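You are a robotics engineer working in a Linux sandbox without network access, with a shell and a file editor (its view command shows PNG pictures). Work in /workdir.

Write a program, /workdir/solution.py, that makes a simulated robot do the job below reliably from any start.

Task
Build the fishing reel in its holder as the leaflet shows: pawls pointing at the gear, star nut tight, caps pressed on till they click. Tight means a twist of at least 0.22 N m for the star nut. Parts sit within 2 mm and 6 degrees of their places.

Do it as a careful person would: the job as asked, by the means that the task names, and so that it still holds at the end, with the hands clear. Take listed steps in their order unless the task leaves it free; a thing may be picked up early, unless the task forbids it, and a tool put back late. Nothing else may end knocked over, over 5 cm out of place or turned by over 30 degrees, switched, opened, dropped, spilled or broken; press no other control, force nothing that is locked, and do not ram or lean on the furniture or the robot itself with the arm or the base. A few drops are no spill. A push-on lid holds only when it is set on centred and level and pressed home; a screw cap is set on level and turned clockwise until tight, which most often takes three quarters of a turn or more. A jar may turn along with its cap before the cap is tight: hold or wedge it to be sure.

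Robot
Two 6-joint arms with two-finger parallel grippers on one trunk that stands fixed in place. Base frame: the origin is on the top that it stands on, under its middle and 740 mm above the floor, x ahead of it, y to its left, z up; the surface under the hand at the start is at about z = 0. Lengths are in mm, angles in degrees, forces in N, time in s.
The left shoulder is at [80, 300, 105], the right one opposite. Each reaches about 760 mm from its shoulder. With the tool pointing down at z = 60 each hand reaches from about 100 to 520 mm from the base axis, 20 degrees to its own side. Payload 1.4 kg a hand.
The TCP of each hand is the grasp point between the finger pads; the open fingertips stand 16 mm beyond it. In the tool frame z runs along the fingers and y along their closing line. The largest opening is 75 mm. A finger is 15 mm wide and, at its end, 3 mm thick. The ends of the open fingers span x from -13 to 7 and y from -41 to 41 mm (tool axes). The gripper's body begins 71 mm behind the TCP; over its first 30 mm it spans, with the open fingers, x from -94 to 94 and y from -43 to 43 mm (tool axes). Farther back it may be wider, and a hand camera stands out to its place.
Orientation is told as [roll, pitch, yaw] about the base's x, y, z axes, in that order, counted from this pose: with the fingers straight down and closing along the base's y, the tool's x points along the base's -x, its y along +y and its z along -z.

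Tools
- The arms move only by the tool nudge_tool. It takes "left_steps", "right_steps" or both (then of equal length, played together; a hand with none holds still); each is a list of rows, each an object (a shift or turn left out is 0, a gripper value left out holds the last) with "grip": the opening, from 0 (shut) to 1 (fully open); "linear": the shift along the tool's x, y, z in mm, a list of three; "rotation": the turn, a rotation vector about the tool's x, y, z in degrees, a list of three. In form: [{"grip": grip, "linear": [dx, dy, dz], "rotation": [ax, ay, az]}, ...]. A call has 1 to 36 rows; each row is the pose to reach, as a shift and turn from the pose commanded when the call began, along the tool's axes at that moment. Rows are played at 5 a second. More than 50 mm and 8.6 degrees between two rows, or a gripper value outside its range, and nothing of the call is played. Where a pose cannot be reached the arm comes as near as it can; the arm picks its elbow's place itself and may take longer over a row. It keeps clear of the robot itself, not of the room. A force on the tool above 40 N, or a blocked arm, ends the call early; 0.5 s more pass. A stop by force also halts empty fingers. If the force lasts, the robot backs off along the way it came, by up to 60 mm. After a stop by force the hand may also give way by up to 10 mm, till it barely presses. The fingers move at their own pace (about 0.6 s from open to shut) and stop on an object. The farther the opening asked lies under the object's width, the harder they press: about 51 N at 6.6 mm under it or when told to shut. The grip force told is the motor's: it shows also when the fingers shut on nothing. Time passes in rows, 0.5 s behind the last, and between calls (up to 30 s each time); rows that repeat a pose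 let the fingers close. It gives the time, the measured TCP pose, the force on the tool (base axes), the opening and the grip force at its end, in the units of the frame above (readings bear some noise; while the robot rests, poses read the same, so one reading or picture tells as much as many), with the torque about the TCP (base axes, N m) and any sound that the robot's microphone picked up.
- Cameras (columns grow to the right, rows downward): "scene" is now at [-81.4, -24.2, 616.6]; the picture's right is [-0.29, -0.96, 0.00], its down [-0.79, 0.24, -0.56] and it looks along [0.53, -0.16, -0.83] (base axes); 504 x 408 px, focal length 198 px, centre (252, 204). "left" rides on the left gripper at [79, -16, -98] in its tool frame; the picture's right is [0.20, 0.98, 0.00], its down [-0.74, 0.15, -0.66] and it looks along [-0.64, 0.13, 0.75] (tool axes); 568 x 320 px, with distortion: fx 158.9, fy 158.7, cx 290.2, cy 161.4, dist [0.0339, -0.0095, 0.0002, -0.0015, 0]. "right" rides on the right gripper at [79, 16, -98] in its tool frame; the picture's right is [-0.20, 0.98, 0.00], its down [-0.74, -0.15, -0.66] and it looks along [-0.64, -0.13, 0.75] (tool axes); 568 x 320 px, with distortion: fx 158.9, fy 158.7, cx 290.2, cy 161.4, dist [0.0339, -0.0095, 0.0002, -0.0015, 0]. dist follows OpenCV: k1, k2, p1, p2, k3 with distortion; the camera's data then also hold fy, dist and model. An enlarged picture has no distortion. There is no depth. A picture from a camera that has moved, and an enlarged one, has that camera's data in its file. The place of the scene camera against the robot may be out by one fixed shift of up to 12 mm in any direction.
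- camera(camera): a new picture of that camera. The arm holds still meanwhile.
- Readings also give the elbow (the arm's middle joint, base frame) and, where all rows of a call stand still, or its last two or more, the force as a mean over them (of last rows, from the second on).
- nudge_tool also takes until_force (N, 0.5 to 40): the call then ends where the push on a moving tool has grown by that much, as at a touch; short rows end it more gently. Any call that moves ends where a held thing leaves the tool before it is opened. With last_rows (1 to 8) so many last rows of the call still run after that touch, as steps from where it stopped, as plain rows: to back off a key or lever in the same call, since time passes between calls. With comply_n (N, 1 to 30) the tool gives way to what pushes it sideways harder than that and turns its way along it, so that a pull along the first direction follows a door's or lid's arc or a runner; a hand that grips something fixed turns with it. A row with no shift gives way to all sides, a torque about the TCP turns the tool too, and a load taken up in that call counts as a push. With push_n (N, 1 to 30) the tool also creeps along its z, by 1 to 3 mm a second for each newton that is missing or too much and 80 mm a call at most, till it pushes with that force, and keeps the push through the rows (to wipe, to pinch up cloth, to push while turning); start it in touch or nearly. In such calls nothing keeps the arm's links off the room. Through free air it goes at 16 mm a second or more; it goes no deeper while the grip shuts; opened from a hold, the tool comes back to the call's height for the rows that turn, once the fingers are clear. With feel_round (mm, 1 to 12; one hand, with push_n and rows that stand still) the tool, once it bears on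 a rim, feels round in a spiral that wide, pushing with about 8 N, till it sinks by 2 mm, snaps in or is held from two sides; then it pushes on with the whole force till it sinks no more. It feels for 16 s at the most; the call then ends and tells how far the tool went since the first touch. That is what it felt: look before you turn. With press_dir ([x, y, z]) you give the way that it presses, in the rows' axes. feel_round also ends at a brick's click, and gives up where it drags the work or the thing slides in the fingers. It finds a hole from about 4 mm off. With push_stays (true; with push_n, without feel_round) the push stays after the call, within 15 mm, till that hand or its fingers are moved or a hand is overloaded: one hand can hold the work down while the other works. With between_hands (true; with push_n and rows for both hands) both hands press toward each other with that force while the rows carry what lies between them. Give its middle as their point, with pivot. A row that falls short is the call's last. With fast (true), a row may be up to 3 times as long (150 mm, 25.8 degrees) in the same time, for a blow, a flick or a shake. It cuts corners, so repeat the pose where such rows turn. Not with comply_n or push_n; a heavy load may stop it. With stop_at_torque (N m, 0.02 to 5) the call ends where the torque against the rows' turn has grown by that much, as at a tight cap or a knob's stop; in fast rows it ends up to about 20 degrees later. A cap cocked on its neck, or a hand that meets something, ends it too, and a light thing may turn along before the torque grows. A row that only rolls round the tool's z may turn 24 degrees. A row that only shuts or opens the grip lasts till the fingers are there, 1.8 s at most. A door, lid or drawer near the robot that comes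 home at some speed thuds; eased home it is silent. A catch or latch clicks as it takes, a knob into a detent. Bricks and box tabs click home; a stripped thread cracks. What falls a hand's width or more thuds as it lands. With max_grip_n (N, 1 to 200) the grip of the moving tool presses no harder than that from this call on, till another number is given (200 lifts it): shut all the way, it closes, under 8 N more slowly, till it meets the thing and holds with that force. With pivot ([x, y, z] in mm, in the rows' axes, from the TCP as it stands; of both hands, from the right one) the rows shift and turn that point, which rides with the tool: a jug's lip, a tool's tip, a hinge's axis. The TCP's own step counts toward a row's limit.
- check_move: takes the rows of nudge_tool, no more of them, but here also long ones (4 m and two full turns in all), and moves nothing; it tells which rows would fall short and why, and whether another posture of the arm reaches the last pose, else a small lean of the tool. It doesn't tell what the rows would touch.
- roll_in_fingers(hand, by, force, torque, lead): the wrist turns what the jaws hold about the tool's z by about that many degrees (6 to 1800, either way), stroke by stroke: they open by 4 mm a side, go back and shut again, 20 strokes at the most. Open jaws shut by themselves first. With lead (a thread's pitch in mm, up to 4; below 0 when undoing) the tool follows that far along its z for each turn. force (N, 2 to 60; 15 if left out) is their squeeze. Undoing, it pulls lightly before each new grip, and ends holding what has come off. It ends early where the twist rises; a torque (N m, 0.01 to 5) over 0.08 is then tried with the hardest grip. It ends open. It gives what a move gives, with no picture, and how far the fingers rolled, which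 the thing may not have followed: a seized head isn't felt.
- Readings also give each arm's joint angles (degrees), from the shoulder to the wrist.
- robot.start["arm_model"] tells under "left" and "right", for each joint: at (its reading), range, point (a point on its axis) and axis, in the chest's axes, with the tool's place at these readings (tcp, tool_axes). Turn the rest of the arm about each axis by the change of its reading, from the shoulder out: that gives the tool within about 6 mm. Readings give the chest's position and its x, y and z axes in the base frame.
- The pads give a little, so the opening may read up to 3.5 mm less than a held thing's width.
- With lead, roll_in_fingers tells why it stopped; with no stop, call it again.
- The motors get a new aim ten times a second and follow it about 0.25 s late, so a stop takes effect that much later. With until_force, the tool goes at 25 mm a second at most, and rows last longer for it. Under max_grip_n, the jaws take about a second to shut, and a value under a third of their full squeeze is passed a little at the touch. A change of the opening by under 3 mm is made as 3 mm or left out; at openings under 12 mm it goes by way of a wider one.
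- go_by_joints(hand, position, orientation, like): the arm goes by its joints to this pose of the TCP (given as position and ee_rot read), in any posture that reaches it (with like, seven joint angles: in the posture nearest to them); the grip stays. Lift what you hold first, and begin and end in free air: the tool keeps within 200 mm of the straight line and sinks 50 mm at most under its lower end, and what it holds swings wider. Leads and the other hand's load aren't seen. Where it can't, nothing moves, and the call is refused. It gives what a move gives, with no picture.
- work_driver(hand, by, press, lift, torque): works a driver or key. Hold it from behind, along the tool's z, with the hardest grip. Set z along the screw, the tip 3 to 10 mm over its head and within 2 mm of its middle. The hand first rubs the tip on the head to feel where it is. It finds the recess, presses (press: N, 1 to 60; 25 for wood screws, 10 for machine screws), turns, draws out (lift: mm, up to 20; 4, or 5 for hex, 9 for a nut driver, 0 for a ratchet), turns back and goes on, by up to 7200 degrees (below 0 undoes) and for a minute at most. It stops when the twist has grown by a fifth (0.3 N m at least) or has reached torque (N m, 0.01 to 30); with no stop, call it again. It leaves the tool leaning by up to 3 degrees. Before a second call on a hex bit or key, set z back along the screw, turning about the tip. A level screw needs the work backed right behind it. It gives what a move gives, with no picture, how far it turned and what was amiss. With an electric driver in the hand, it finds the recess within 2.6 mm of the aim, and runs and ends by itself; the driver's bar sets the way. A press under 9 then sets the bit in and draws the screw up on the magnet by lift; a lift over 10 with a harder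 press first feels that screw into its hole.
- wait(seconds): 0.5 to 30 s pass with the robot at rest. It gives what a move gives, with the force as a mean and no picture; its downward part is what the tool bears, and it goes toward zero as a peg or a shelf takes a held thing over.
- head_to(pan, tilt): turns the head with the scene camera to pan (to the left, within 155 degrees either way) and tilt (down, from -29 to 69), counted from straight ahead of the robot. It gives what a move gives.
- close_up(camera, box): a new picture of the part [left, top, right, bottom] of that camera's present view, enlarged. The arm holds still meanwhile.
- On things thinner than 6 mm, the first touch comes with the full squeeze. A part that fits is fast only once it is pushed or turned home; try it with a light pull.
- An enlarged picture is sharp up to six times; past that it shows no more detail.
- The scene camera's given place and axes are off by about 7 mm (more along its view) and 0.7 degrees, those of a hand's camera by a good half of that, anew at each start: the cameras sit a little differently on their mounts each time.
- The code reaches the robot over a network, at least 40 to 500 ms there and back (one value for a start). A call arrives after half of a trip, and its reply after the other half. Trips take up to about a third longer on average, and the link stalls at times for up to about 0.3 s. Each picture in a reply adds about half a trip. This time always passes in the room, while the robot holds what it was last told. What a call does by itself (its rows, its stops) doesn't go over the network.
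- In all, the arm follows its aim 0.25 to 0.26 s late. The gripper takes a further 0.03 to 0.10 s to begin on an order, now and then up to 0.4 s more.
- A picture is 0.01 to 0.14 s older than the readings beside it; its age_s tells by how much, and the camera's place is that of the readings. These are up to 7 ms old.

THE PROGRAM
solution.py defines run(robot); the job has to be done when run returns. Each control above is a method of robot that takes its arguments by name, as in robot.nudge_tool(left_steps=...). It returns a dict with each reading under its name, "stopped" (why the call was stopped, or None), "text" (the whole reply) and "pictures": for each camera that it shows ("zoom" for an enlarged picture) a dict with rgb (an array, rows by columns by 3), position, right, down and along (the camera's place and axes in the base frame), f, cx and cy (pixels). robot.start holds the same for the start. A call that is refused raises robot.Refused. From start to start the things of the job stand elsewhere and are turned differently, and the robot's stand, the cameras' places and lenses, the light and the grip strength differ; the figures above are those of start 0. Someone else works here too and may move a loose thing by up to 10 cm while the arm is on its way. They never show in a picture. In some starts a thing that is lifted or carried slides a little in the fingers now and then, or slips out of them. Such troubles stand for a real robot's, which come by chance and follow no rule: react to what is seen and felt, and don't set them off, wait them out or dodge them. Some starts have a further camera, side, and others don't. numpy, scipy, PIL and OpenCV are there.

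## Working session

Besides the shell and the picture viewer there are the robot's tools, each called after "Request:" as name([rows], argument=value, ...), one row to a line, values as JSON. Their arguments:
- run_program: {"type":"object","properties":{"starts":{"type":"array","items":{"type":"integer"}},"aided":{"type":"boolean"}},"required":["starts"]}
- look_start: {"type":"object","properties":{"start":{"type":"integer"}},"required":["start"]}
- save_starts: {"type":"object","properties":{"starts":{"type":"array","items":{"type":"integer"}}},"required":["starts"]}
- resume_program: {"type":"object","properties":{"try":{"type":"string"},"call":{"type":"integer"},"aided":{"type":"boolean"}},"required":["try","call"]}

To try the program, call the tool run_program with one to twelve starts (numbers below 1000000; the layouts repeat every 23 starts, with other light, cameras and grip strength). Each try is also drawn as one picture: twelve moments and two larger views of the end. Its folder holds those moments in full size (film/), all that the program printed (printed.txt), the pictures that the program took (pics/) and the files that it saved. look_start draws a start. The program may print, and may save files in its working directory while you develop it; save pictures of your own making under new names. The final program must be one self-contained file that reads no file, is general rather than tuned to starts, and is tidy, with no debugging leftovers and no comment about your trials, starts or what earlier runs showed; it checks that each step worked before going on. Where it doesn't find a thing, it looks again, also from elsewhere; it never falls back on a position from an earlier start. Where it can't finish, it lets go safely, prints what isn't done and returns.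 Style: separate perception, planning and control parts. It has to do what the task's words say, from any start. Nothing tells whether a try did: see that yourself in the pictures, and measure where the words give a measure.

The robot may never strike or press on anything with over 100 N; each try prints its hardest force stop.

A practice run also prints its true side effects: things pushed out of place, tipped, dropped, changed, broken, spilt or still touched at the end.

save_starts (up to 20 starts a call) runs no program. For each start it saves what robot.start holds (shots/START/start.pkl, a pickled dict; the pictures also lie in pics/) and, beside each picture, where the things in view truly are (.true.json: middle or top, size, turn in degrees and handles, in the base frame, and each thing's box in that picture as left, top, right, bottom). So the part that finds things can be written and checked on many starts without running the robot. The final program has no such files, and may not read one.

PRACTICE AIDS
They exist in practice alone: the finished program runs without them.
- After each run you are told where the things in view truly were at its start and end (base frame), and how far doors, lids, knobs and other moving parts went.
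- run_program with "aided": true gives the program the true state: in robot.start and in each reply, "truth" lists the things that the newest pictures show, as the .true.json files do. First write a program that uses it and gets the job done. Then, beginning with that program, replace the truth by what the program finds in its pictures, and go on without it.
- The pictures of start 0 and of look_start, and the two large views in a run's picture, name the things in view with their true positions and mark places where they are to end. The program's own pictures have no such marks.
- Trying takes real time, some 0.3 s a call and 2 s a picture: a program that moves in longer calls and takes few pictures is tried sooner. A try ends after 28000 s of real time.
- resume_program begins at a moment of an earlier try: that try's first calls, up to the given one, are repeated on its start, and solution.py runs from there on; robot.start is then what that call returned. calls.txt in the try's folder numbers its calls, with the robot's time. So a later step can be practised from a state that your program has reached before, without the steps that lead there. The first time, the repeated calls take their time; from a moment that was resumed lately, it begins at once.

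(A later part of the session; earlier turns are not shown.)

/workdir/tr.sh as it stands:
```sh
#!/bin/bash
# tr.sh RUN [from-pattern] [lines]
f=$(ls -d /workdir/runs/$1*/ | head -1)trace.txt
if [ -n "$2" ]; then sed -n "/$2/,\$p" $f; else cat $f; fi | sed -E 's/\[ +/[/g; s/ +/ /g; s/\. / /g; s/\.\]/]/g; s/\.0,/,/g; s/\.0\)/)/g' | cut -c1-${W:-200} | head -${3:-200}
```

```bash
cd /workdir && W=150 ./tr.sh 022_start24 "STROKE 0" 9000 | grep -E "STROKE|MEASURE|TEXT|STOPP" | cut -c1-110 | head -80; W=150 ./tr.sh 022_start24 "STROKE 0" 45 | grep -v follow
```

```text
 677.5 STROKE 0 range 90 z 110.45 total 0
 694.8 MEASURE #178 star nut 0.61 362 (array([0.1, 0.6, -1.7]), -0.2, 0.7) rival 0.18
 699.2 STROKE 1 range 200 z 102.72 total 90.00
 720.1 MEASURE #183 star nut 0.60 381 (array([0.3, -0.5, 2.5]), 1.3, 1.2) rival 0.19
 723.5 STROKE 2 range 200 z 103.57 total 290.00
 741.8 MEASURE #188 star nut 0.58 368 (array([-0.3, 0.4, 0.5]), -0, 0.8) rival 0.00
 745.7 STROKE 3 range 200 z 102.05 total 490.00
 765.8 MEASURE #193 star nut 0.60 373 (array([0.1, -0.2, 0.2]), -0.7, 1.1) rival 0.00
 770.1 STROKE 4 range 200 z 101.20 total 690.00
 788.3 MEASURE #198 star nut 0.60 353 (array([-0.1, 0.1, 0.7]), 1, 1) rival 0.00
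 792.7 STROKE 5 range 200 z 100.29 total 890.00
 810.9 MEASURE #203 star nut 0.59 369 (array([0.2, -0.1, 0.1]), 0.2, 0.8) rival 0.00
 814.3 STROKE 6 range 200 z 99.30 total 1090.00
 834.4 MEASURE #208 star nut 0.60 374 (array([-0.2, 0.1, 0.5]), -1, 1) rival 0.00
 838.8 STROKE 7 range 200 z 98.64 total 1290.00
 857.2 MEASURE #213 star nut 0.60 365 (array([0.3, 0 , 0.6]), 0.2, 1.5) rival 0.00
 861.8 STROKE 8 range 200 z 97.72 total 1490.00
 880.3 MEASURE #218 star nut 0.60 369 (array([-0.2, 0.2, 0.9]), 1, 0.9) rival 0.00
 884.7 STROKE 9 range 200 z 97.07 total 1690.00
 956.8 MEASURE #271 star nut 0.59 366 (array([0.3, 0.6, 0.5]), -0.4, 0.8) rival 0.00
 959.1 STROKE 10 range 185 z 95.83 total 1890.00
1084.3 MEASURE #369 star nut 0.61 363 (array([0 , -0.2, 0.1]), -0.6, 1.2) rival 0.00
1087.7 STROKE 11 range 200 z 94.98 total 2075.00
1221.1 MEASURE #474 star nut 0.19 360 None rival 0.10
1224.5 STROKE 12 range 200 z 92.73 total 2275.00
1315.5 TEXT stopped in row 2 (right hand): the held thing left the tool; the commanded pose is now the measure
1315.5 STOPPED stopped in row 2 (right hand): the held thing left the tool; the commanded pose is now the meas
1358.4 MEASURE #579 star nut 0.16 349 None rival 0.15
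1363.2 STROKE 13 range 200 z 85.97 total 2475.00
1372.9 TEXT stopped in row 2 (right hand): the held thing left the tool; the commanded pose is now the measure
1372.9 STOPPED stopped in row 2 (right hand): the held thing left the tool; the commanded pose is now the meas
1415.0 TEXT stopped in row 2 (right hand): the held thing left the tool; the commanded pose is now the measure
1415.0 STOPPED stopped in row 2 (right hand): the held thing left the tool; the commanded pose is now the meas
1500.4 MEASURE #684 star nut 0.21 379 None rival 0.17
1505.3 STROKE 14 range 200 z 88.95 total 2675.00
 677.5 STROKE 0 range 90 z 110.45 total 0
 677.5 TRUTH reel back plate (289, -181, 67) -90.00
 677.5 TRUTH check pawl (285, -212, 29) 90.00
 677.5 TRUTH check pawl (285, -150, 29) -89.00
 677.5 TRUTH ratchet gear (285, -181, 30) 90.00
 677.5 TRUTH ball bearing (285, -181, 68) 45.00 tilt 1
 677.5 TRUTH line spool (285, -181, 65) 100.00
 677.5 TRUTH ball bearing (285, -181, 38) -59.00
 677.5 TRUTH cork washer (284, -181, 74) -31.00
 677.5 TRUTH pressure plate (285, -182, 79) 69.00
 677.5 TRUTH spacer sleeve (285, -182, 89) -116.00
 677.5 TRUTH star nut (285, -181, 110) -30.00
 678.6 slide [-1 -1.1 -1 ] miss [-0.5 0.4 -4.5] 0.30 F [0 0.6 -1.4] load z 104.96 push 5.00
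 678.6 TRUTH cork washer (285, -181, 74) -31.00
 678.6 TRUTH pressure plate (285, -181, 79) 69.00
 678.6 TRUTH spacer sleeve (285, -181, 89) -116.00
 678.6 TRUTH star nut (285, -181, 109) -75.00
 680.8 turn 45.00 hand 44.84 z 104.40 xy [0.2 0.4] tilt 0.11 F [-2.6 -2.2 -0.8] tq 0.11 ft 0.04 gap 42.60
 680.8 TRUTH star nut (285, -181, 109) -120.00
 683.0 turn 90.00 hand 89.52 z 104.10 xy [-0.4 0.5] tilt 0.23 F [-2.4 -0.4 -1.2] tq 0.14 ft 0.08 gap 42.60
 687.0 slide [-0.3 -1.2 0.6] miss [1.2 -0.6 0.9] 0.30 F [1 0.6 0.6] tip z 107.69
 694.8 MEASURE #178 star nut 0.61 362 (array([0.1, 0.6, -1.7]), -0.2, 0.7) rival 0.18
 696.8 slide [-0.9 -0.5 -2.7] miss [0.5 0.2 1.6] 0.30 F [-0.5 -0.6 1.1] tip z 105.70
 697.8 slide [-0.4 -0.2 -1.6] miss [-0.6 0.6 -0.3] 0.20 F [0.1 -0.6 1.7] tip z 103.93
 699.2 closed 42.60 55.90
 699.2 STROKE 1 range 200 z 102.72 total 90.00
 700.2 slide [-0.4 -0.7 -1 ] miss [0.2 0.7 0.7] 0.20 F [1.5 1.7 7.2] load z 102.42 push 5.00
 700.2 TRUTH star nut (285, -181, 109) -164.00
 702.5 turn 45.00 hand 44.60 z 101.77 xy [0.2 1.2] tilt 0.24 F [4.7 2.8 3 ] tq 0.30 ft 0.04 gap 42.60
 702.5 TRUTH star nut (285, -181, 109) 151.00
 704.7 turn 90.00 hand 89.30 z 101.29 xy [0.4 1.4] tilt 0.29 F [6.6 2.3 4 ] tq 0.28 ft 0.03 gap 42.60
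 704.7 TRUTH star nut (285, -181, 109) 106.00
 706.9 turn 135.00 hand 134.31 z 101.22 xy [1.4 1.3] tilt 0.27 F [-7.3 -5.3 -4.8] tq 0.28 ft 0.08 gap 42.60
 706.9 TRUTH star nut (285, -181, 109) 61.00
 709.1 turn 180.00 hand 179.81 z 100.69 xy [2.5 0.3] tilt 0.64 F [-4.9 -2.3 -2.9] tq 0.28 ft 0.06 gap 42.60
 709.1 TRUTH star nut (285, -181, 109) 41.00
 710.5 turn 200.00 hand -160.29 z 100.65 xy [2.4 -0.2] tilt 0.57 F [-6.4 -2.5 -3.7] tq 0.39 ft 0.05 gap 42.60
 711.8 TRUTH star nut (285, -181, 108) 41.00
 714.1 slide [-2.5 0.5 2.6] miss [0.3 -0.3 0 ] 0.20 F [-1.6 -0.5 -0.5] tip z 103.54
```

```bash
cd /workdir && grep -m1 "would meet" runs/022_start24/trace.txt | cut -c1-300; grep -E "PICK|plan " runs/022_start24/trace.txt | cut -c1-110 | head -12; W=170 ./tr.sh 022_start24 "STROKE 9" 9000 | sed '/STROKE 13/,$d' | awk '/ turn /{n++; if(n%4==0)print; next} /STROKE|STOPPED/{print} /TRUTH (line|spacer|press|cork|check|reel b)/{k=$3$4; if(++c[k]%6==1)print}' | sed -E 's/ tilt [0-9.]+ F/ F/' | head -120
```

```text
 306.3   TEXT right hand out of reach, approached as far as the arm can: row 2 (row 2: the arm would meet the robot's body; short by 7.0 mm and 1.0 degrees)
 240.1  plan bearing None
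 243.3  plan bearing None
 243.3 PICK right bearing [ 395.1 -136.7    0. ] r 372 way -25 lean 10 spare 6.00
 266.0  plan bearing ('right', np.float64(2.6), 38)
 268.0  plan bearing ('right', np.float64(2.6), 38)
 268.0 PICK right bearing [260.7 -11.1   0. ] r 351 way 4 lean 38 spare 6.00
 311.8  plan spool ('right', np.float64(0.7), 10)
 319.2  plan spool ('right', np.float64(0.7), 10)
 319.2 PICK right spool [ 155.2 -627.     0. ] r 340 way -34 lean 10 spare 6.00
 325.1  plan spool ('right', np.float64(0.7), 10)
 330.8  plan spool ('right', np.float64(1.0), 10)
 330.8 PICK right spool [ 165.9 -711.6    0. ] r 424 way -30 lean 10 spare 6.00
 884.7 STROKE 9 range 200 z 97.07 total 1690.00
 885.7 TRUTH pressure plate (286, -181, 79) 68.00
 885.7 TRUTH spacer sleeve (286, -180, 89) -117.00
 892.9 turn 110.00 hand 109.11 z 95.36 xy [4.1 -0 ] F [-2.1 -0.7 -2.8] tq 0.27 ft 0.07 gap 42.60
 897.8 turn 118.00 hand 117.61 z 95.42 xy [4.3 -0.5] F [-6.4 -1.8 -3.2] tq 0.29 ft 0.10 gap 42.60
 902.5 turn 126.00 hand 125.41 z 95.23 xy [4.3 -0.8] F [-4.6 -1.6 -2.4] tq 0.31 ft 0.05 gap 42.60
 907.3 turn 134.00 hand 133.51 z 95.22 xy [4.3 -1 ] F [-7.3 -2.7 -4 ] tq 0.40 ft 0.08 gap 42.60
 912.1 turn 142.00 hand 141.51 z 95.13 xy [4.3 -1.3] F [-7.4 -2.4 -4 ] tq 0.42 ft 0.02 gap 42.60
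 916.9 turn 150.00 hand 149.31 z 95.07 xy [4.2 -1.4] F [-2 -1.3 -4.1] tq 0.28 ft 0.07 gap 42.60
 921.7 turn 158.00 hand 157.51 z 95.31 xy [4.2 -1.8] F [-6.4 -3 -4 ] tq 0.43 ft 0.05 gap 42.60
 926.5 turn 166.00 hand 166.21 z 95.37 xy [4 -2] F [-5.3 -2.8 -3.5] tq 0.28 ft 0.07 gap 42.60
 931.3 turn 174.00 hand 174.11 z 95.34 xy [3.7 -2.4] F [-4.3 -2.2 -3.1] tq 0.26 ft 0.08 gap 42.60
 932.5 TRUTH check pawl (284, -211, 29) 90.00
 936.2 turn 182.00 hand -177.79 z 95.20 xy [3.5 -2.5] F [-5 -2.8 -3.5] tq 0.27 ft 0.08 gap 42.60
 941.0 turn 190.00 hand -169.99 z 95.07 xy [3.4 -2.3] F [-6.5 -3 -4.2] tq 0.37 ft 0.03 gap 42.60
 945.8 turn 198.00 hand -161.99 z 94.96 xy [2.5 -1.9] F [-6.3 -0.2 -3.5] tq 0.36 ft 0.04 gap 42.60
 959.1 STROKE 10 range 185 z 95.83 total 1890.00
 963.6 turn 6.00 hand 5.20 z 95.37 xy [0.1 -0.2] F [5.9 3.6 3.1] tq 0.45 ft 0.09 gap 42.60
 967.2 TRUTH reel back plate (288, -180, 67) -90.00
 968.4 turn 14.00 hand 13.50 z 95.25 xy [0.2 -0.2] F [4 1.8 1.9] tq 0.31 ft 0.04 gap 42.60
 973.2 turn 22.00 hand 21.00 z 95.16 xy [0.3 -0.1] F [5.3 2.6 2.6] tq 0.41 ft 0.06 gap 42.60
 978.1 turn 30.00 hand 29.20 z 95.06 xy [0.5 -0.2] F [4.6 2.2 2.2] tq 0.33 ft 0.06 gap 42.60
 982.9 turn 38.00 hand 37.10 z 94.98 xy [0.7 -0.3] F [4.5 2.6 1.8] tq 0.32 ft 0.05 gap 42.60
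 984.1 TRUTH cork washer (284, -180, 74) -32.00
 987.8 turn 46.00 hand 45.10 z 94.90 xy [0.6 -0.2] F [-0 -0.2 -1.5] tq 0.24 ft 0.06 gap 42.60
 992.6 turn 54.00 hand 53.30 z 94.82 xy [0.8 -0.4] F [6.5 3.9 3.7] tq 0.25 ft 0.08 gap 42.60
 997.4 turn 62.00 hand 61.50 z 94.76 xy [1.2 -0.6] F [7.8 4.2 4.3] tq 0.18 ft 0.06 gap 42.60
1002.2 turn 70.00 hand 69.40 z 94.70 xy [1.3 -0.4] F [8 4.2 4.4] tq 0.15 ft 0.09 gap 42.60
1007.0 turn 78.00 hand 77.20 z 94.65 xy [1.3 0 ] F [-2.4 -2.1 -2.5] tq 0.26 ft 0.07 gap 42.60
1012.1 turn 86.00 hand 85.30 z 94.68 xy [1.6 -0.4] F [-6.8 -3.2 -3.7] tq 0.32 ft 0.04 gap 42.60
1016.9 turn 94.00 hand 93.50 z 94.66 xy [1.9 -0.5] F [-5.9 -2.5 -3.2] tq 0.30 ft 0.03 gap 42.60
1021.8 turn 102.00 hand 101.40 z 94.45 xy [2 -0.6] F [-3.1 -1.8 -3.2] tq 0.28 ft 0.06 gap 42.60
1026.6 turn 110.00 hand 109.60 z 94.54 xy [2 -0.9] F [-5.1 -2.3 -2.9] tq 0.32 ft 0.04 gap 42.60
1031.4 turn 118.00 hand 117.80 z 94.43 xy [2 -0.8] F [-5.2 -2 -2.8] tq 0.31 ft 0.10 gap 42.60
1032.6 TRUTH line spool (284, -180, 65) 100.00
1036.2 turn 126.00 hand 125.90 z 94.56 xy [2 -1.1] F [-4.8 -2 -2.9] tq 0.30 ft 0.01 gap 42.60
1041.0 turn 134.00 hand 133.80 z 94.51 xy [2.2 -1.3] F [-3.3 -2.2 -2.3] tq 0.27 ft 0.05 gap 42.60
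1046.0 turn 142.00 hand 141.90 z 94.43 xy [2.2 -1.5] F [-5.1 -2.7 -3.2] tq 0.34 ft 0.04 gap 42.60
1051.1 turn 150.00 hand 150.00 z 94.50 xy [2.2 -1.8] F [-3.7 -2.1 -2.6] tq 0.27 ft 0.00 gap 42.60
1055.9 turn 158.00 hand 157.70 z 94.45 xy [2.2 -1.9] F [-4.6 -1.7 -2.9] tq 0.36 ft 0.03 gap 42.60
1060.7 turn 166.00 hand 166.00 z 94.43 xy [1.7 -1.7] F [-4.7 -3 -3.3] tq 0.30 ft 0.05 gap 42.60
1065.5 turn 174.00 hand 174.00 z 94.51 xy [1.4 -1.4] F [-4.8 -0.8 -3.1] tq 0.28 ft 0.11 gap 42.60
1070.4 turn 182.00 hand -178.20 z 94.38 xy [1.3 -1.4] F [-4.4 1.1 -3.9] tq 0.33 ft 0.01 gap 42.60
1087.7 STROKE 11 range 200 z 94.98 total 2075.00
1090.9 turn 4.00 hand 3.30 z 94.73 xy [-0.9 1.1] F [2.3 3.8 1.6] tq 0.38 ft 0.07 gap 42.60
1095.8 turn 12.00 hand 11.30 z 94.67 xy [-0.9 1.5] F [3.4 3.9 2.1] tq 0.40 ft 0.06 gap 42.60
1100.6 turn 20.00 hand 19.80 z 94.48 xy [-1.1 1.8] F [2.7 2 1.1] tq 0.22 ft 0.05 gap 42.60
1105.5 turn 28.00 hand 27.40 z 94.11 xy [-0.5 1.1] F [5 3.6 2.7] tq 0.43 ft 0.05 gap 42.60
1110.3 turn 36.00 hand 35.00 z 93.94 xy [-0.3 1 ] F [6.2 3.7 3.3] tq 0.52 ft 0.06 gap 42.60
1115.2 turn 44.00 hand 43.40 z 93.93 xy [-0.4 1.1] F [4.5 1.4 2.2] tq 0.35 ft 0.07 gap 42.60
1120.0 turn 52.00 hand 51.00 z 93.86 xy [-0.1 1.3] F [6.4 2.6 3 ] tq 0.48 ft 0.03 gap 42.60
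1124.9 turn 60.00 hand 59.20 z 93.66 xy [0.1 1.3] F [5.1 2.1 2.3] tq 0.39 ft 0.02 gap 42.60
1129.7 turn 68.00 hand 66.60 z 93.59 xy [0.2 1.3] F [5.6 2.3 2.8] tq 0.49 ft 0.14 gap 42.60
1134.5 turn 76.00 hand 74.30 z 93.50 xy [0.4 1.5] F [4.9 2.6 2.5] tq 0.50 ft 0.21 gap 42.60
1139.4 turn 84.00 hand 81.60 z 93.64 xy [0.7 1.6] F [6.8 3.1 3.5] tq 0.63 ft 0.28 gap 42.60
1144.2 turn 92.00 hand 89.20 z 93.58 xy [0.9 1.5] F [7.8 3.9 4 ] tq 0.68 ft 0.25 gap 42.60
1149.2 turn 100.00 hand 97.00 z 93.22 xy [1.2 1.2] F [7.2 3.5 3.9] tq 0.67 ft 0.39 gap 42.10
1154.5 turn 108.00 hand 105.31 z 92.60 xy [5.6 2.5] F [0.4 -0.2 -2.4] tq 0.52 ft 0.34 gap 36.60
1159.3 turn 116.00 hand 111.21 z 92.56 xy [6.6 3.2] F [4.9 1.3 2.5] tq 0.87 ft 0.66 gap 36.80
1164.1 turn 124.00 hand 118.60 z 92.04 xy [7.6 4.3] F [0.1 -1.2 -2.6] tq 0.94 ft 0.81 gap 36.80
1169.0 turn 132.00 hand 128.70 z 91.51 xy [8.7 4.9] F [-1.5 -2.1 -3.3] tq 0.64 ft 0.46 gap 36.60
1173.8 turn 140.00 hand 138.69 z 91.49 xy [8.6 4.8] F [-0.9 -2.1 -2 ] tq 0.33 ft 0.17 gap 35.40
1176.5 TRUTH spacer sleeve (286, -180, 89) -112.00
1178.9 turn 148.00 hand 146.10 z 91.73 xy [14.2 1.7] F [-2.4 0.1 -2.9] tq 0.43 ft 0.34 gap 23.70
1178.9 TRUTH check pawl (286, -148, 29) -94.00
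1183.7 turn 156.00 hand 153.80 z 91.75 xy [14.1 0.9] F [-0.7 -0.6 -2.6] tq 0.46 ft 0.36 gap 23.70
1188.6 turn 164.00 hand 162.18 z 91.96 xy [16.1 0.5] F [-5.7 -0.9 -3.5] tq 0.52 ft 0.32 gap 23.20
1191.0 TRUTH pressure plate (285, -179, 79) 69.00
1193.4 turn 172.00 hand 170.08 z 92.19 xy [17.9 -0 ] F [-10.5 -2.8 -4.4] tq 0.69 ft 0.29 gap 22.30
1198.2 turn 180.00 hand 176.26 z 92.37 xy [19 -1.2] F [-8.4 -1.7 -3.1] tq 0.93 ft 0.69 gap 22.30
1198.2 TRUTH line spool (285, -179, 65) 100.00
1200.6 TRUTH cork washer (285, -179, 74) -30.00
1203.0 turn 188.00 hand -173.12 z 92.54 xy [17.8 -8.8] F [-5.1 3.2 -2 ] tq 0.42 ft 0.27 gap 7.10
1207.9 turn 196.00 hand -165.11 z 92.36 xy [16.7 -11 ] F [-4.3 3.4 -4.4] tq 0.41 ft 0.20 gap 6.90
1207.9 TRUTH spacer sleeve (285, -179, 89) -110.00
1224.5 STROKE 12 range 200 z 92.73 total 2275.00
1227.7 turn 4.00 hand 2.90 z 91.99 xy [-0.6 0.4] F [3.7 3.6 1.9] tq 0.47 ft 0.16 gap 36.80
1227.7 TRUTH check pawl (284, -211, 29) 88.00
1232.6 turn 12.00 hand 10.40 z 92.11 xy [-0.2 -0.1] F [4.6 4.8 2.6] tq 0.61 ft 0.21 gap 36.80
1237.4 turn 20.00 hand 17.90 z 92.02 xy [-0 -0.1] F [6 4.6 3 ] tq 0.73 ft 0.19 gap 36.80
1237.4 TRUTH line spool (285, -179, 64) 96.00
1237.4 TRUTH cork washer (285, -179, 74) -36.00
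1237.4 TRUTH pressure plate (285, -179, 79) 64.00
1242.3 turn 28.00 hand 25.80 z 91.73 xy [0.1 0.5] F [6.1 4.2 3 ] tq 0.72 ft 0.26 gap 36.80
1245.9 TRUTH spacer sleeve (285, -179, 89) -117.00
1247.1 turn 36.00 hand 34.00 z 91.64 xy [0.2 0.5] F [6.5 3.4 2.9] tq 0.66 ft 0.17 gap 36.80
1252.0 turn 44.00 hand 41.60 z 91.54 xy [0.2 0.9] F [6.3 3.1 2.7] tq 0.69 ft 0.27 gap 36.80
1254.4 TRUTH line spool (285, -179, 64) 90.00
1254.4 TRUTH pressure plate (285, -179, 79) 58.00
1255.6 TRUTH cork washer (285, -179, 74) -42.00
1256.8 turn 52.00 hand 49.51 z 91.45 xy [0.4 1 ] F [5 1.3 1.8] tq 0.63 ft 0.34 gap 36.80
1260.4 TRUTH spacer sleeve (285, -179, 89) -123.00
1261.6 turn 60.00 hand 57.20 z 91.46 xy [0.5 1.2] F [4.8 1.6 2.1] tq 0.66 ft 0.38 gap 36.80
1265.2 TRUTH line spool (285, -179, 64) 84.00
1265.2 TRUTH pressure plate (285, -179, 79) 52.00
1266.5 turn 68.00 hand 64.41 z 91.20 xy [1 1.1] F [7.5 3.3 3.7] tq 0.82 ft 0.49 gap 36.80
1266.5 TRUTH cork washer (285, -179, 73) -48.00
1270.1 TRUTH spacer sleeve (285, -179, 89) -129.00
1271.3 turn 76.00 hand 72.21 z 91.12 xy [1.2 1.2] F [6.4 2.2 3 ] tq 0.80 ft 0.50 gap 36.80
1273.7 TRUTH line spool (285, -179, 64) 78.00
1273.7 TRUTH pressure plate (285, -179, 79) 46.00
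1274.9 TRUTH cork washer (285, -179, 73) -54.00
1276.2 turn 84.00 hand 79.81 z 90.95 xy [1.5 1 ] F [4 0.4 0.8] tq 0.81 ft 0.54 gap 36.80
1277.3 TRUTH spacer sleeve (285, -179, 89) -135.00
1281.0 turn 92.00 hand 87.51 z 90.79 xy [1.7 1 ] F [-0 -1.5 -2.7] tq 0.82 ft 0.61 gap 36.80
1281.0 TRUTH pressure plate (285, -179, 79) 40.00
1282.2 TRUTH line spool (285, -179, 64) 72.00
1282.2 TRUTH cork washer (285, -179, 73) -60.00
1284.7 TRUTH spacer sleeve (285, -179, 89) -142.00
1285.9 turn 100.00 hand 95.21 z 90.94 xy [2.2 1.3] F [0.3 -1.8 -2.6] tq 0.87 ft 0.69 gap 36.80
1288.4 TRUTH line spool (285, -179, 64) 66.00
1288.4 TRUTH pressure plate (285, -179, 79) 33.00
1289.6 TRUTH cork washer (285, -179, 73) -68.00
1290.8 turn 108.00 hand 102.51 z 91.10 xy [2.6 1.3] F [-1.7 -2.9 -2.8] tq 0.99 ft 0.70 gap 36.80
1292.0 TRUTH spacer sleeve (285, -179, 89) -149.00
1294.4 TRUTH line spool (285, -179, 64) 59.00
1295.7 turn 116.00 hand 110.21 z 90.77 xy [2.9 1.1] F [-3.2 -3.4 -2.5] tq 1.06 ft 0.80 gap 36.80
1295.7 TRUTH cork washer (285, -179, 73) -74.00
1295.7 TRUTH pressure plate (285, -179, 79) 26.00
1299.3 TRUTH spacer sleeve (285, -179, 89) -157.00
```

```bash
cd /workdir && wc -l src/*.py && cat src/00_head.py src/10_geometry.py src/15_kinematics.py src/20_solids.py
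```

```text
    15 src/00_head.py
   122 src/10_geometry.py
    78 src/15_kinematics.py
   268 src/20_solids.py
   182 src/25_parts.py
   252 src/30_vision.py
    43 src/35_cameras.py
   216 src/40_finding.py
   141 src/42_scene.py
   185 src/45_hand_eye.py
   295 src/55_planning.py
   183 src/60_control.py
   355 src/70_job.py
  2335 total
"""Builds the fishing reel in its holder, in the order that the leaflet shows.

Parts of this file: geometry, the shapes of the things, perception, planning, control, and the job.
Lengths are in mm and angles in degrees.
"""
import copy
import functools
import itertools
import math

import cv2
import numpy as np
from scipy import ndimage
from scipy.spatial import cKDTree


# ======================================================================================================
# Geometry
# ======================================================================================================

UP = np.array([0.0, 0.0, 1.0])
TOOL_DOWN = np.diag([-1.0, 1.0, -1.0])


def norm(v):
    return float(np.linalg.norm(v))


def unit(v):
    v = np.asarray(v, float)
    return v / np.maximum(np.linalg.norm(v, axis=-1, keepdims=True), 1e-12)


def wrap(angle, period=360.0):
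    return (angle + period / 2) % period - period / 2


def bearing_of(v):
    return math.degrees(math.atan2(v[1], v[0]))


def heading(angle):
    return np.array([math.cos(math.radians(angle)), math.sin(math.radians(angle)), 0.0])


def flat(v):
    return np.array([v[0], v[1], 0.0])


def rotation(vector):
    return cv2.Rodrigues(np.radians(np.asarray(vector, float)))[0]


def rotation_vector(matrix):
    axis = np.array([matrix[2, 1] - matrix[1, 2], matrix[0, 2] - matrix[2, 0], matrix[1, 0] - matrix[0, 1]]) / 2
    sine, cosine = norm(axis), (np.trace(matrix) - 1) / 2
    if sine < 1e-4 and cosine < 0:
        return np.degrees(cv2.Rodrigues(matrix)[0].ravel())
    return unit(axis) * math.degrees(math.atan2(sine, cosine))


def rot_x(a):
    c, s = math.cos(math.radians(a)), math.sin(math.radians(a))
    return np.array([[1, 0, 0], [0, c, -s], [0, s, c]])


def rot_y(a):
    c, s = math.cos(math.radians(a)), math.sin(math.radians(a))
    return np.array([[c, 0, s], [0, 1, 0], [-s, 0, c]])


def rot_z(a):
    c, s = math.cos(math.radians(a)), math.sin(math.radians(a))
    return np.array([[c, -s, 0], [s, c, 0], [0, 0, 1]])


def angle_between(a, b):
    return math.degrees(math.atan2(norm(np.cross(a, b)), float(np.dot(a, b))))


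def turn_onto(a, b):
    """The shortest turn that takes the direction a to the direction b."""
    return rotation(unit(np.cross(a, b)) * angle_between(a, b))


class Pose:
    """A place and an orientation; also the map from its own frame to the frame that it is told in."""

    def __init__(self, p=(0, 0, 0), R=None):
        self.p = np.array(p, float)
        self.R = np.eye(3) if R is None else np.array(R, float)

    @staticmethod
    def upright(x, y, z=0.0, yaw=0.0):
        return Pose((x, y, z), rot_z(yaw))

    def __matmul__(self, other):
        return Pose(self.p + self.R @ other.p, self.R @ other.R)

    def __call__(self, points):
        return np.asarray(points, float) @ self.R.T + self.p

    def inverse(self):
        return Pose(-self.R.T @ self.p, self.R.T)

    def shifted(self, by):
        return Pose(self.p + by, self.R)

    def raised(self, by):
        return Pose(self.p + by * UP, self.R)

    def turned(self, R, about=None):
        about = self.p if about is None else about
        return Pose(about + R @ (self.p - about), R @ self.R)

    def toward(self, other, share):
        turn = rotation_vector(other.R @ self.R.T)
        return Pose(self.p + share * (other.p - self.p), rotation(share * turn) @ self.R)

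    def turn_to(self, other):
        return norm(rotation_vector(other.R @ self.R.T))

    @property
    def axis(self):
        return self.R[:, 2]

    @property
    def tilt(self):
        return angle_between(self.axis, UP)

    @property
    def yaw(self):
        return bearing_of(turn_onto(self.axis, UP) @ self.R[:, 0])

    def levelled(self):
        return Pose(self.p, rot_z(self.yaw))


# ======================================================================================================
# Geometry: the arm's kinematics
# ======================================================================================================

SIDES = ("left", "right")
SHOULDER_OUT, UPPER_ARM, FOREARM, FOREARM_BEND, WRIST_LINK = 20.0, 264.0, 252.24, 13.76, 74.0
WRIST_TO_TCP = np.array([44.0, 0.0, 166.4])
LOWEST_JOINTS = np.array([-148.0, -88.0, 2.0, -88.0, -88.0, -118.0])
HIGHEST_JOINTS = np.array([148.0, 118.0, 175.0, 88.0, 88.0, 118.0])


def tool_axes(direction, lean=0.0, roll=0.0):
    """Fingers down with the camera looking along a compass direction, then leant that way, then rolled."""
    return rot_z(direction) @ rot_y(-lean) @ rot_z(roll) @ TOOL_DOWN


class Linkage:
    """One arm. Its joints: turn, shoulder, elbow, wrist pitch, wrist swing, wrist roll."""

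    def __init__(self, side):
        self.side = side
        self.sign = 1 if side == "left" else -1
        self.base = np.array([60.0, 300.0 * self.sign, 105.0])

    def chain(self, q):
        """The shoulder, elbow, pitch and wrist points, and the tool's pose."""
        turn = rot_z(q[0])
        shoulder = self.base + SHOULDER_OUT * turn[:, 0]
        elbow = shoulder + UPPER_ARM * turn @ rot_y(q[1])[:, 2]
        pitch = elbow + FOREARM * turn @ rot_y(q[1] + q[2] - FOREARM_BEND)[:, 2]
        link = turn @ rot_y(q[1] + q[2] + q[3])
        wrist = pitch + WRIST_LINK * link[:, 2]
        axes = link @ rot_x(-q[4]) @ rot_z(q[5])
        return shoulder, elbow, pitch, wrist, Pose(wrist + axes @ WRIST_TO_TCP, axes)

    def links(self, q):
        """The arm from the shoulder to the back of the hand, as rods."""
        shoulder, elbow, pitch, wrist, tool = self.chain(q)
        bend = elbow + 60 * rot_z(q[0]) @ rot_y(q[1] + q[2] - 90)[:, 2]
        return [Capsule(shoulder, elbow, 44), Capsule(elbow, bend, 50), Capsule(bend, pitch, 38),
                Capsule(pitch, wrist, 44), Capsule(wrist, wrist + 40 * tool.axis, 46)]

    def tool(self, q):
        return self.chain(q)[4]

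    def solve(self, pose):
        """Joint angles for a pose, and by how much the arm is too short for it."""
        wrist = pose.p - pose.R @ WRIST_TO_TCP - self.base
        turn = bearing_of(wrist)
        axes = rot_z(-turn) @ pose.R
        swing = math.degrees(math.asin(np.clip(axes[1, 2], -1, 1)))
        slope = math.degrees(math.atan2(axes[0, 2], axes[2, 2])) % 360
        link = rot_y(slope)
        roll = bearing_of(rot_x(swing) @ link.T @ axes[:, 0])
        out = math.hypot(wrist[0], wrist[1]) - SHOULDER_OUT - WRIST_LINK * link[0, 2]
        up = wrist[2] - WRIST_LINK * link[2, 2]
        span = math.hypot(out, up)
        bend = math.acos(np.clip((span ** 2 - UPPER_ARM ** 2 - FOREARM ** 2) / (2 * UPPER_ARM * FOREARM), -1, 1))
        shoulder = math.degrees(math.atan2(out, up)
                                - math.atan2(FOREARM * math.sin(bend), UPPER_ARM + FOREARM * math.cos(bend)))
        elbow = math.degrees(bend) + FOREARM_BEND
        return np.array([turn, shoulder, elbow, slope - shoulder - elbow, swing, roll]), span - UPPER_ARM - FOREARM

    def twist(self, q, point):
        """The shift (mm) of a point on the tool, and the tool's turn, for a degree of each joint."""
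        shoulder, elbow, pitch, wrist, tool = self.chain(q)
        across = heading(q[0] + 90)
        swing = -rot_z(q[0]) @ rot_y(q[1] + q[2] + q[3])[:, 0]
        axes = np.array([UP, across, across, across, swing, tool.axis])
        points = np.array([self.base, shoulder, elbow, pitch, wrist, wrist])
        return np.vstack([np.radians(np.cross(axes, point - points).T), axes.T])

    def reach_to(self, point):
        return norm(flat(point - self.base))

    def direction_to(self, point):
        return bearing_of(point - self.base)

# ======================================================================================================
# Solids: what the things look like
# ======================================================================================================

FAR = 1e9
QUARTER_TURN = rot_z(90).T


def shares(n):
    return (np.arange(n) + 0.5)[:, None] / n


def round_directions(n, over=360.0, start=0.0):
    angles = np.radians(start + over * shares(n))
    return np.hstack([np.cos(angles), np.sin(angles), 0 * angles])


def span_in_slab(start, step, low, high):
    """Along rays, the stretch over which one coordinate lies between two values."""
    step = np.where(np.abs(step) < 1e-9, 1e-9, step)
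    a, b = (low - start) / step, (high - start) / step
    return np.minimum(a, b), np.maximum(a, b)


def span_in_circle(start, step, radius):
    """Along rays, the stretch that lies within an upright cylinder about the origin."""
    a = np.maximum((step ** 2).sum(1), 1e-12)
    b = (start * step).sum(1)
    root = b * b - a * ((start ** 2).sum(1) - radius ** 2)
    half = np.sqrt(np.maximum(root, 0))
    return np.where(root > 0, (-b - half) / a, FAR), np.where(root > 0, (-b + half) / a, FAR)


class Lathe:
    """A turned solid. Its wall and its bore are lists of (radius, z) from below.

    The rings (radius, z, weight) are the circles on it that show as edges; the top's rim may be rounded.
    """

    def __init__(self, wall, bore=(), rings=(), at=(0, 0), rounded=0.0, weight=1.0):
        self.wall, self.bore = ([(*a, *b) for a, b in zip(line, line[1:]) if b[1] > a[1]] for line in (wall, bore))
        self.rings, self.rounded, self.weight = rings, rounded, weight
        self.at = np.array([at[0], at[1], 0.0])
        if rounded:
            r0, z0, r1, z1 = self.wall.pop()
            self.wall += [(r0, z0, r1, z1 - rounded), (r1, z1 - rounded, r1 - 0.6 * rounded, z1)]

    def edges(self, eye, spacing, counts):
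        eye, found = eye - self.at, []
        for radius, z, weight in self.rings:
            out = round_directions(counts.of(2 * math.pi * radius / spacing, 10))
            found.append((radius * out + z * UP, out @ QUARTER_TURN, weight))
        far, toward = max(math.hypot(eye[0], eye[1]), 1e-6), bearing_of(eye)
        for r0, z0, r1, z1 in self.wall[:-1] if self.rounded else self.wall:
            cosine = (r0 + (r1 - r0) / (z1 - z0) * (eye[2] - z0)) / far
            n = counts.of((z1 - z0) / spacing, 0)
            if counts.of(abs(cosine) < 1, 0) and n:
                for sign in (-1, 1):
                    out = heading(toward + sign * math.degrees(math.acos(np.clip(cosine, -1, 1))))
                    low, high = r0 * out + z0 * UP, r1 * out + z1 * UP
                    found.append((low + shares(n) * (high - low), np.tile(unit(high - low), (n, 1)), 1.0))
        if self.rounded:
            radius, z = self.wall[-1][:2]
            out = round_directions(counts.of(math.pi * radius / spacing, 6), 180, toward + 90)
            core = (radius - self.rounded) * out + z * UP
            across, up = ((eye - core) * out).sum(1), eye[2] - z
            slope = np.arctan2(up, across) - np.arccos(self.rounded / np.hypot(up, across))
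            normals = np.cos(slope)[:, None] * out + np.sin(slope)[:, None] * UP
            points = core + self.rounded * normals
            found.append((points, unit(np.cross(normals, eye - points)), 1.0))
        return [(points + self.at, tangents, weight * self.weight) for points, tangents, weight in found]

    def hides(self, points, rays):
        points, inside = points - self.at, 0.0
        for sections, sign in ((self.wall, 1), (self.bore, -1)):
            for r0, z0, r1, z1 in sections:
                a, b = span_in_slab(points[:, 2], rays[:, 2], z0, z1)
                c, d = span_in_circle(points[:, :2], rays[:, :2], min(r0, r1) - 0.03 if sign > 0 else max(r0, r1) + 0.03)
                inside += sign * np.maximum(np.minimum(b, d) - np.maximum(np.maximum(a, c), 0), 0)
        return inside > 0.1 + np.zeros(len(points))

    def pieces(self):
        """Convex pieces, each as its corner points."""
        out = round_directions(24)
        return [np.concatenate([r0 * out + z0 * UP, r1 * out + z1 * UP]) + self.at for r0, z0, r1, z1 in self.wall]

    def distances(self, points):
        radii, z = np.hypot(*(points - self.at)[:, :2].T), points[:, 2]
        return np.min([np.maximum(radii - max(r0, r1), np.maximum(z0 - z, z - z1)) for r0, z0, r1, z1 in self.wall]
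                      or [FAR + z], 0)

    def cloud(self, spacing):
        """Points on the surface."""
        if not self.wall:
            return []
        path = np.reshape(self.wall, (-1, 2)).tolist() + np.reshape(self.bore, (-1, 2)).tolist()[::-1]
        path = np.array(path + [(0.01, path[-1][1])] * bool(path[-1][1]))
        profile = np.concatenate([np.linspace(a, b, 1 + math.ceil(norm(b - a) / spacing))[1:] for a, b in zip(path, path[1:])])
        return [r * round_directions(max(6, math.ceil(7 * r / spacing))) + z * UP + self.at for r, z in profile]


class Block:
    """A convex solid between two polygons with the same number of corners."""

    def __init__(self, bottom, top, weight=1.0, show="top sides bottom"):
        self.bottom, self.top = np.array(bottom, float), np.array(top, float)
        self.weight = weight
        ahead = np.roll(np.arange(len(self.top)), -1)
        lines = {"top": zip(self.top, self.top[ahead]), "sides": zip(self.bottom, self.top),
                 "bottom": zip(self.bottom, self.bottom[ahead])}
        self.lines = [line for name in show.split() for line in lines[name]]
        normals = np.cross(self.bottom[ahead] - self.bottom + self.top[ahead] - self.top, self.top - self.bottom)
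        anchors = np.concatenate([self.bottom, [self.bottom[0], self.top[0]]])
        caps = [np.cross(face, face[ahead]).sum(0) for face in (self.bottom, self.top)]
        normals = unit(np.concatenate([normals, caps]))
        middle = (self.bottom.mean(0) + self.top.mean(0)) / 2
        self.normals = normals * np.sign(((anchors - middle) * normals).sum(1))[:, None]
        self.limits = (anchors * self.normals).sum(1) - 0.03

    @staticmethod
    def prism(polygon, z0, z1, **options):
        return Block([(x, y, z0) for x, y in polygon], [(x, y, z1) for x, y in polygon], **options)

    @staticmethod
    def box(x0, x1, y0, y1, z0, z1, **options):
        return Block.prism([(x0, y0), (x1, y0), (x1, y1), (x0, y1)], z0, z1, **options)

    def edges(self, eye, spacing, counts):
        return line_samples(self.lines, spacing, counts, self.weight)

    def hides(self, points, rays):
        slope = rays @ self.normals.T
        slope = np.where(np.abs(slope) < 1e-9, 1e-9, slope)
        reach = (self.limits - points @ self.normals.T) / slope
        enter = np.maximum(np.where(slope < 0, reach, -FAR).max(1), 0)
        return np.where(slope > 0, reach, FAR).min(1) - enter > 0.1

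    def pieces(self):
        return [np.concatenate([self.bottom, self.top])]

    def distances(self, points):
        return (points @ self.normals.T - self.limits).max(1)

    def cloud(self, spacing):
        middle, found = np.tile(self.top.mean(0), (len(self.top), 1)), []
        for start, end in ((self.bottom, self.top), (self.top, middle)):
            for ring in np.linspace(start, end, 1 + math.ceil(np.abs(end - start).max() / spacing))[1:]:
                found += [np.linspace(a, b, 1 + math.ceil(norm(b - a) / spacing))[1:] for a, b in zip(ring, np.roll(ring, 1, 0))]
        return found


class Bar(Block):
    """A box with rounded edges. What shows of it is its outline and the border of its flat top."""

    def __init__(self, x0, x1, y0, y1, z0, z1, rounded, weight=1.0):
        self.core, solid = (Block.box(x0 + d, x1 - d, y0 + d, y1 - d, z0 + d, z1 - d) for d in (rounded, 0.43 * rounded))
        super().__init__(solid.bottom, solid.top, weight)
        self.rounded = rounded

    def edges(self, eye, spacing, counts):
        outline, corners = [], self.core.pieces()[0]
        for (a, b), sign in itertools.product(self.core.lines, (-1, 1)):
            out = sign * unit(np.cross(b - a, eye - a))
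            out = unit(out + self.rounded / norm(eye - a) * unit(eye - a))
            if counts.of(((corners - a) @ out).max() < 1e-6, 0):
                outline.append((a + self.rounded * out, b + self.rounded * out))
        border = [(a + self.rounded * UP, b + self.rounded * UP) for a, b in self.core.lines[:4]]
        return (line_samples(outline, spacing, counts, self.weight)
                + line_samples(border, spacing, counts, 0.4 * self.weight))


class Capsule:
    """A rod with round ends. It shows no edges; it only stands in the way."""

    weight = 0.0

    def __init__(self, a, b, radius):
        self.a, self.b, self.radius = np.array(a, float), np.array(b, float), radius

    def hides(self, points, rays):
        offsets = self.a + shares(8) * (self.b - self.a) - points[:, None]
        along = np.maximum((offsets * rays[:, None]).sum(2), 0)
        return ((offsets ** 2).sum(2) - along ** 2).min(1) < self.radius ** 2

    def distances(self, points):
        share = np.clip((points - self.a) @ (self.b - self.a) / max(norm(self.b - self.a) ** 2, 1e-9), 0, 1)
        return np.linalg.norm(points - self.a - share[:, None] * (self.b - self.a), axis=1) - self.radius

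    def pieces(self):
        ball = self.radius * unit([v for v in itertools.product((-1, 0, 1), repeat=3) if any(v)])
        return [np.concatenate([self.a + ball, self.b + ball])]

    def cloud(self, spacing):
        ball = self.radius * unit([v for v in itertools.product((-1, 0, 1), repeat=3) if any(v)])
        return [middle + ball for middle in np.linspace(self.a, self.b, 2 + int(norm(self.b - self.a) / 25))]


class Lines:
    """Edges that belong to no solid of their own."""

    def __init__(self, path, closed=False, weight=1.0):
        path = np.array(path, float)
        self.lines = list(zip(path, np.roll(path, -1, 0)))[:None if closed else -1]
        self.weight = weight

    def edges(self, eye, spacing, counts):
        return line_samples(self.lines, spacing, counts, self.weight)

    def hides(self, points, rays):
        return np.zeros(len(points), bool)

    def pieces(self):
        return []

    def distances(self, points):
        return np.full(len(points), FAR)

    def cloud(self, spacing):
        return []


def line_samples(lines, spacing, counts, weight):
    found = []
    for a, b in lines:
        n = counts.of(norm(b - a) / spacing, 1)
        found.append((a + shares(n) * (b - a), np.tile(unit(b - a), (n, 1)), weight * min(norm(b - a) / spacing, 1)))
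    return found


class Counts:
    def of(self, wanted, least):
        return max(int(round(float(wanted))), least)


class Shape:
    """Solids in one frame. The origin is under the thing, on its main axis, and z points up."""

    def __init__(self, solids):
        self.solids = list(solids)
        self.pieces = [piece for solid in self.solids for piece in solid.pieces()]
        corners = np.concatenate(self.pieces) if self.pieces else self.edges(UP, 5)[0]
        self.corners = corners
        self.radius = float(np.hypot(corners[:, 0], corners[:, 1]).max())
        self.height = float(corners[:, 2].max())

    def cloud(self):
        spacing = np.clip(self.radius / 20, 2.0, 12.0)
        return np.concatenate([points for solid in self.solids for points in solid.cloud(spacing)])

    def distances(self, points):
        """How far points are from the shape, at the least."""
        return np.min([solid.distances(points) for solid in self.solids], 0)

    def edges(self, eye, spacing, counts=Counts()):
        """Points on the edges, the edges' directions there, and how much each point counts."""
        found = [edge for solid in self.solids if solid.weight for edge in solid.edges(eye, spacing, counts)]
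        return (np.concatenate([e[0] for e in found]), np.concatenate([e[1] for e in found]),
                np.concatenate([np.full(len(e[0]), e[2]) for e in found]))

    def hides(self, points, eye):
        rays = unit(eye - points)
        hidden = np.zeros(len(points), bool)
        for solid in self.solids:
            hidden |= solid.hides(points, rays)
        return hidden
```

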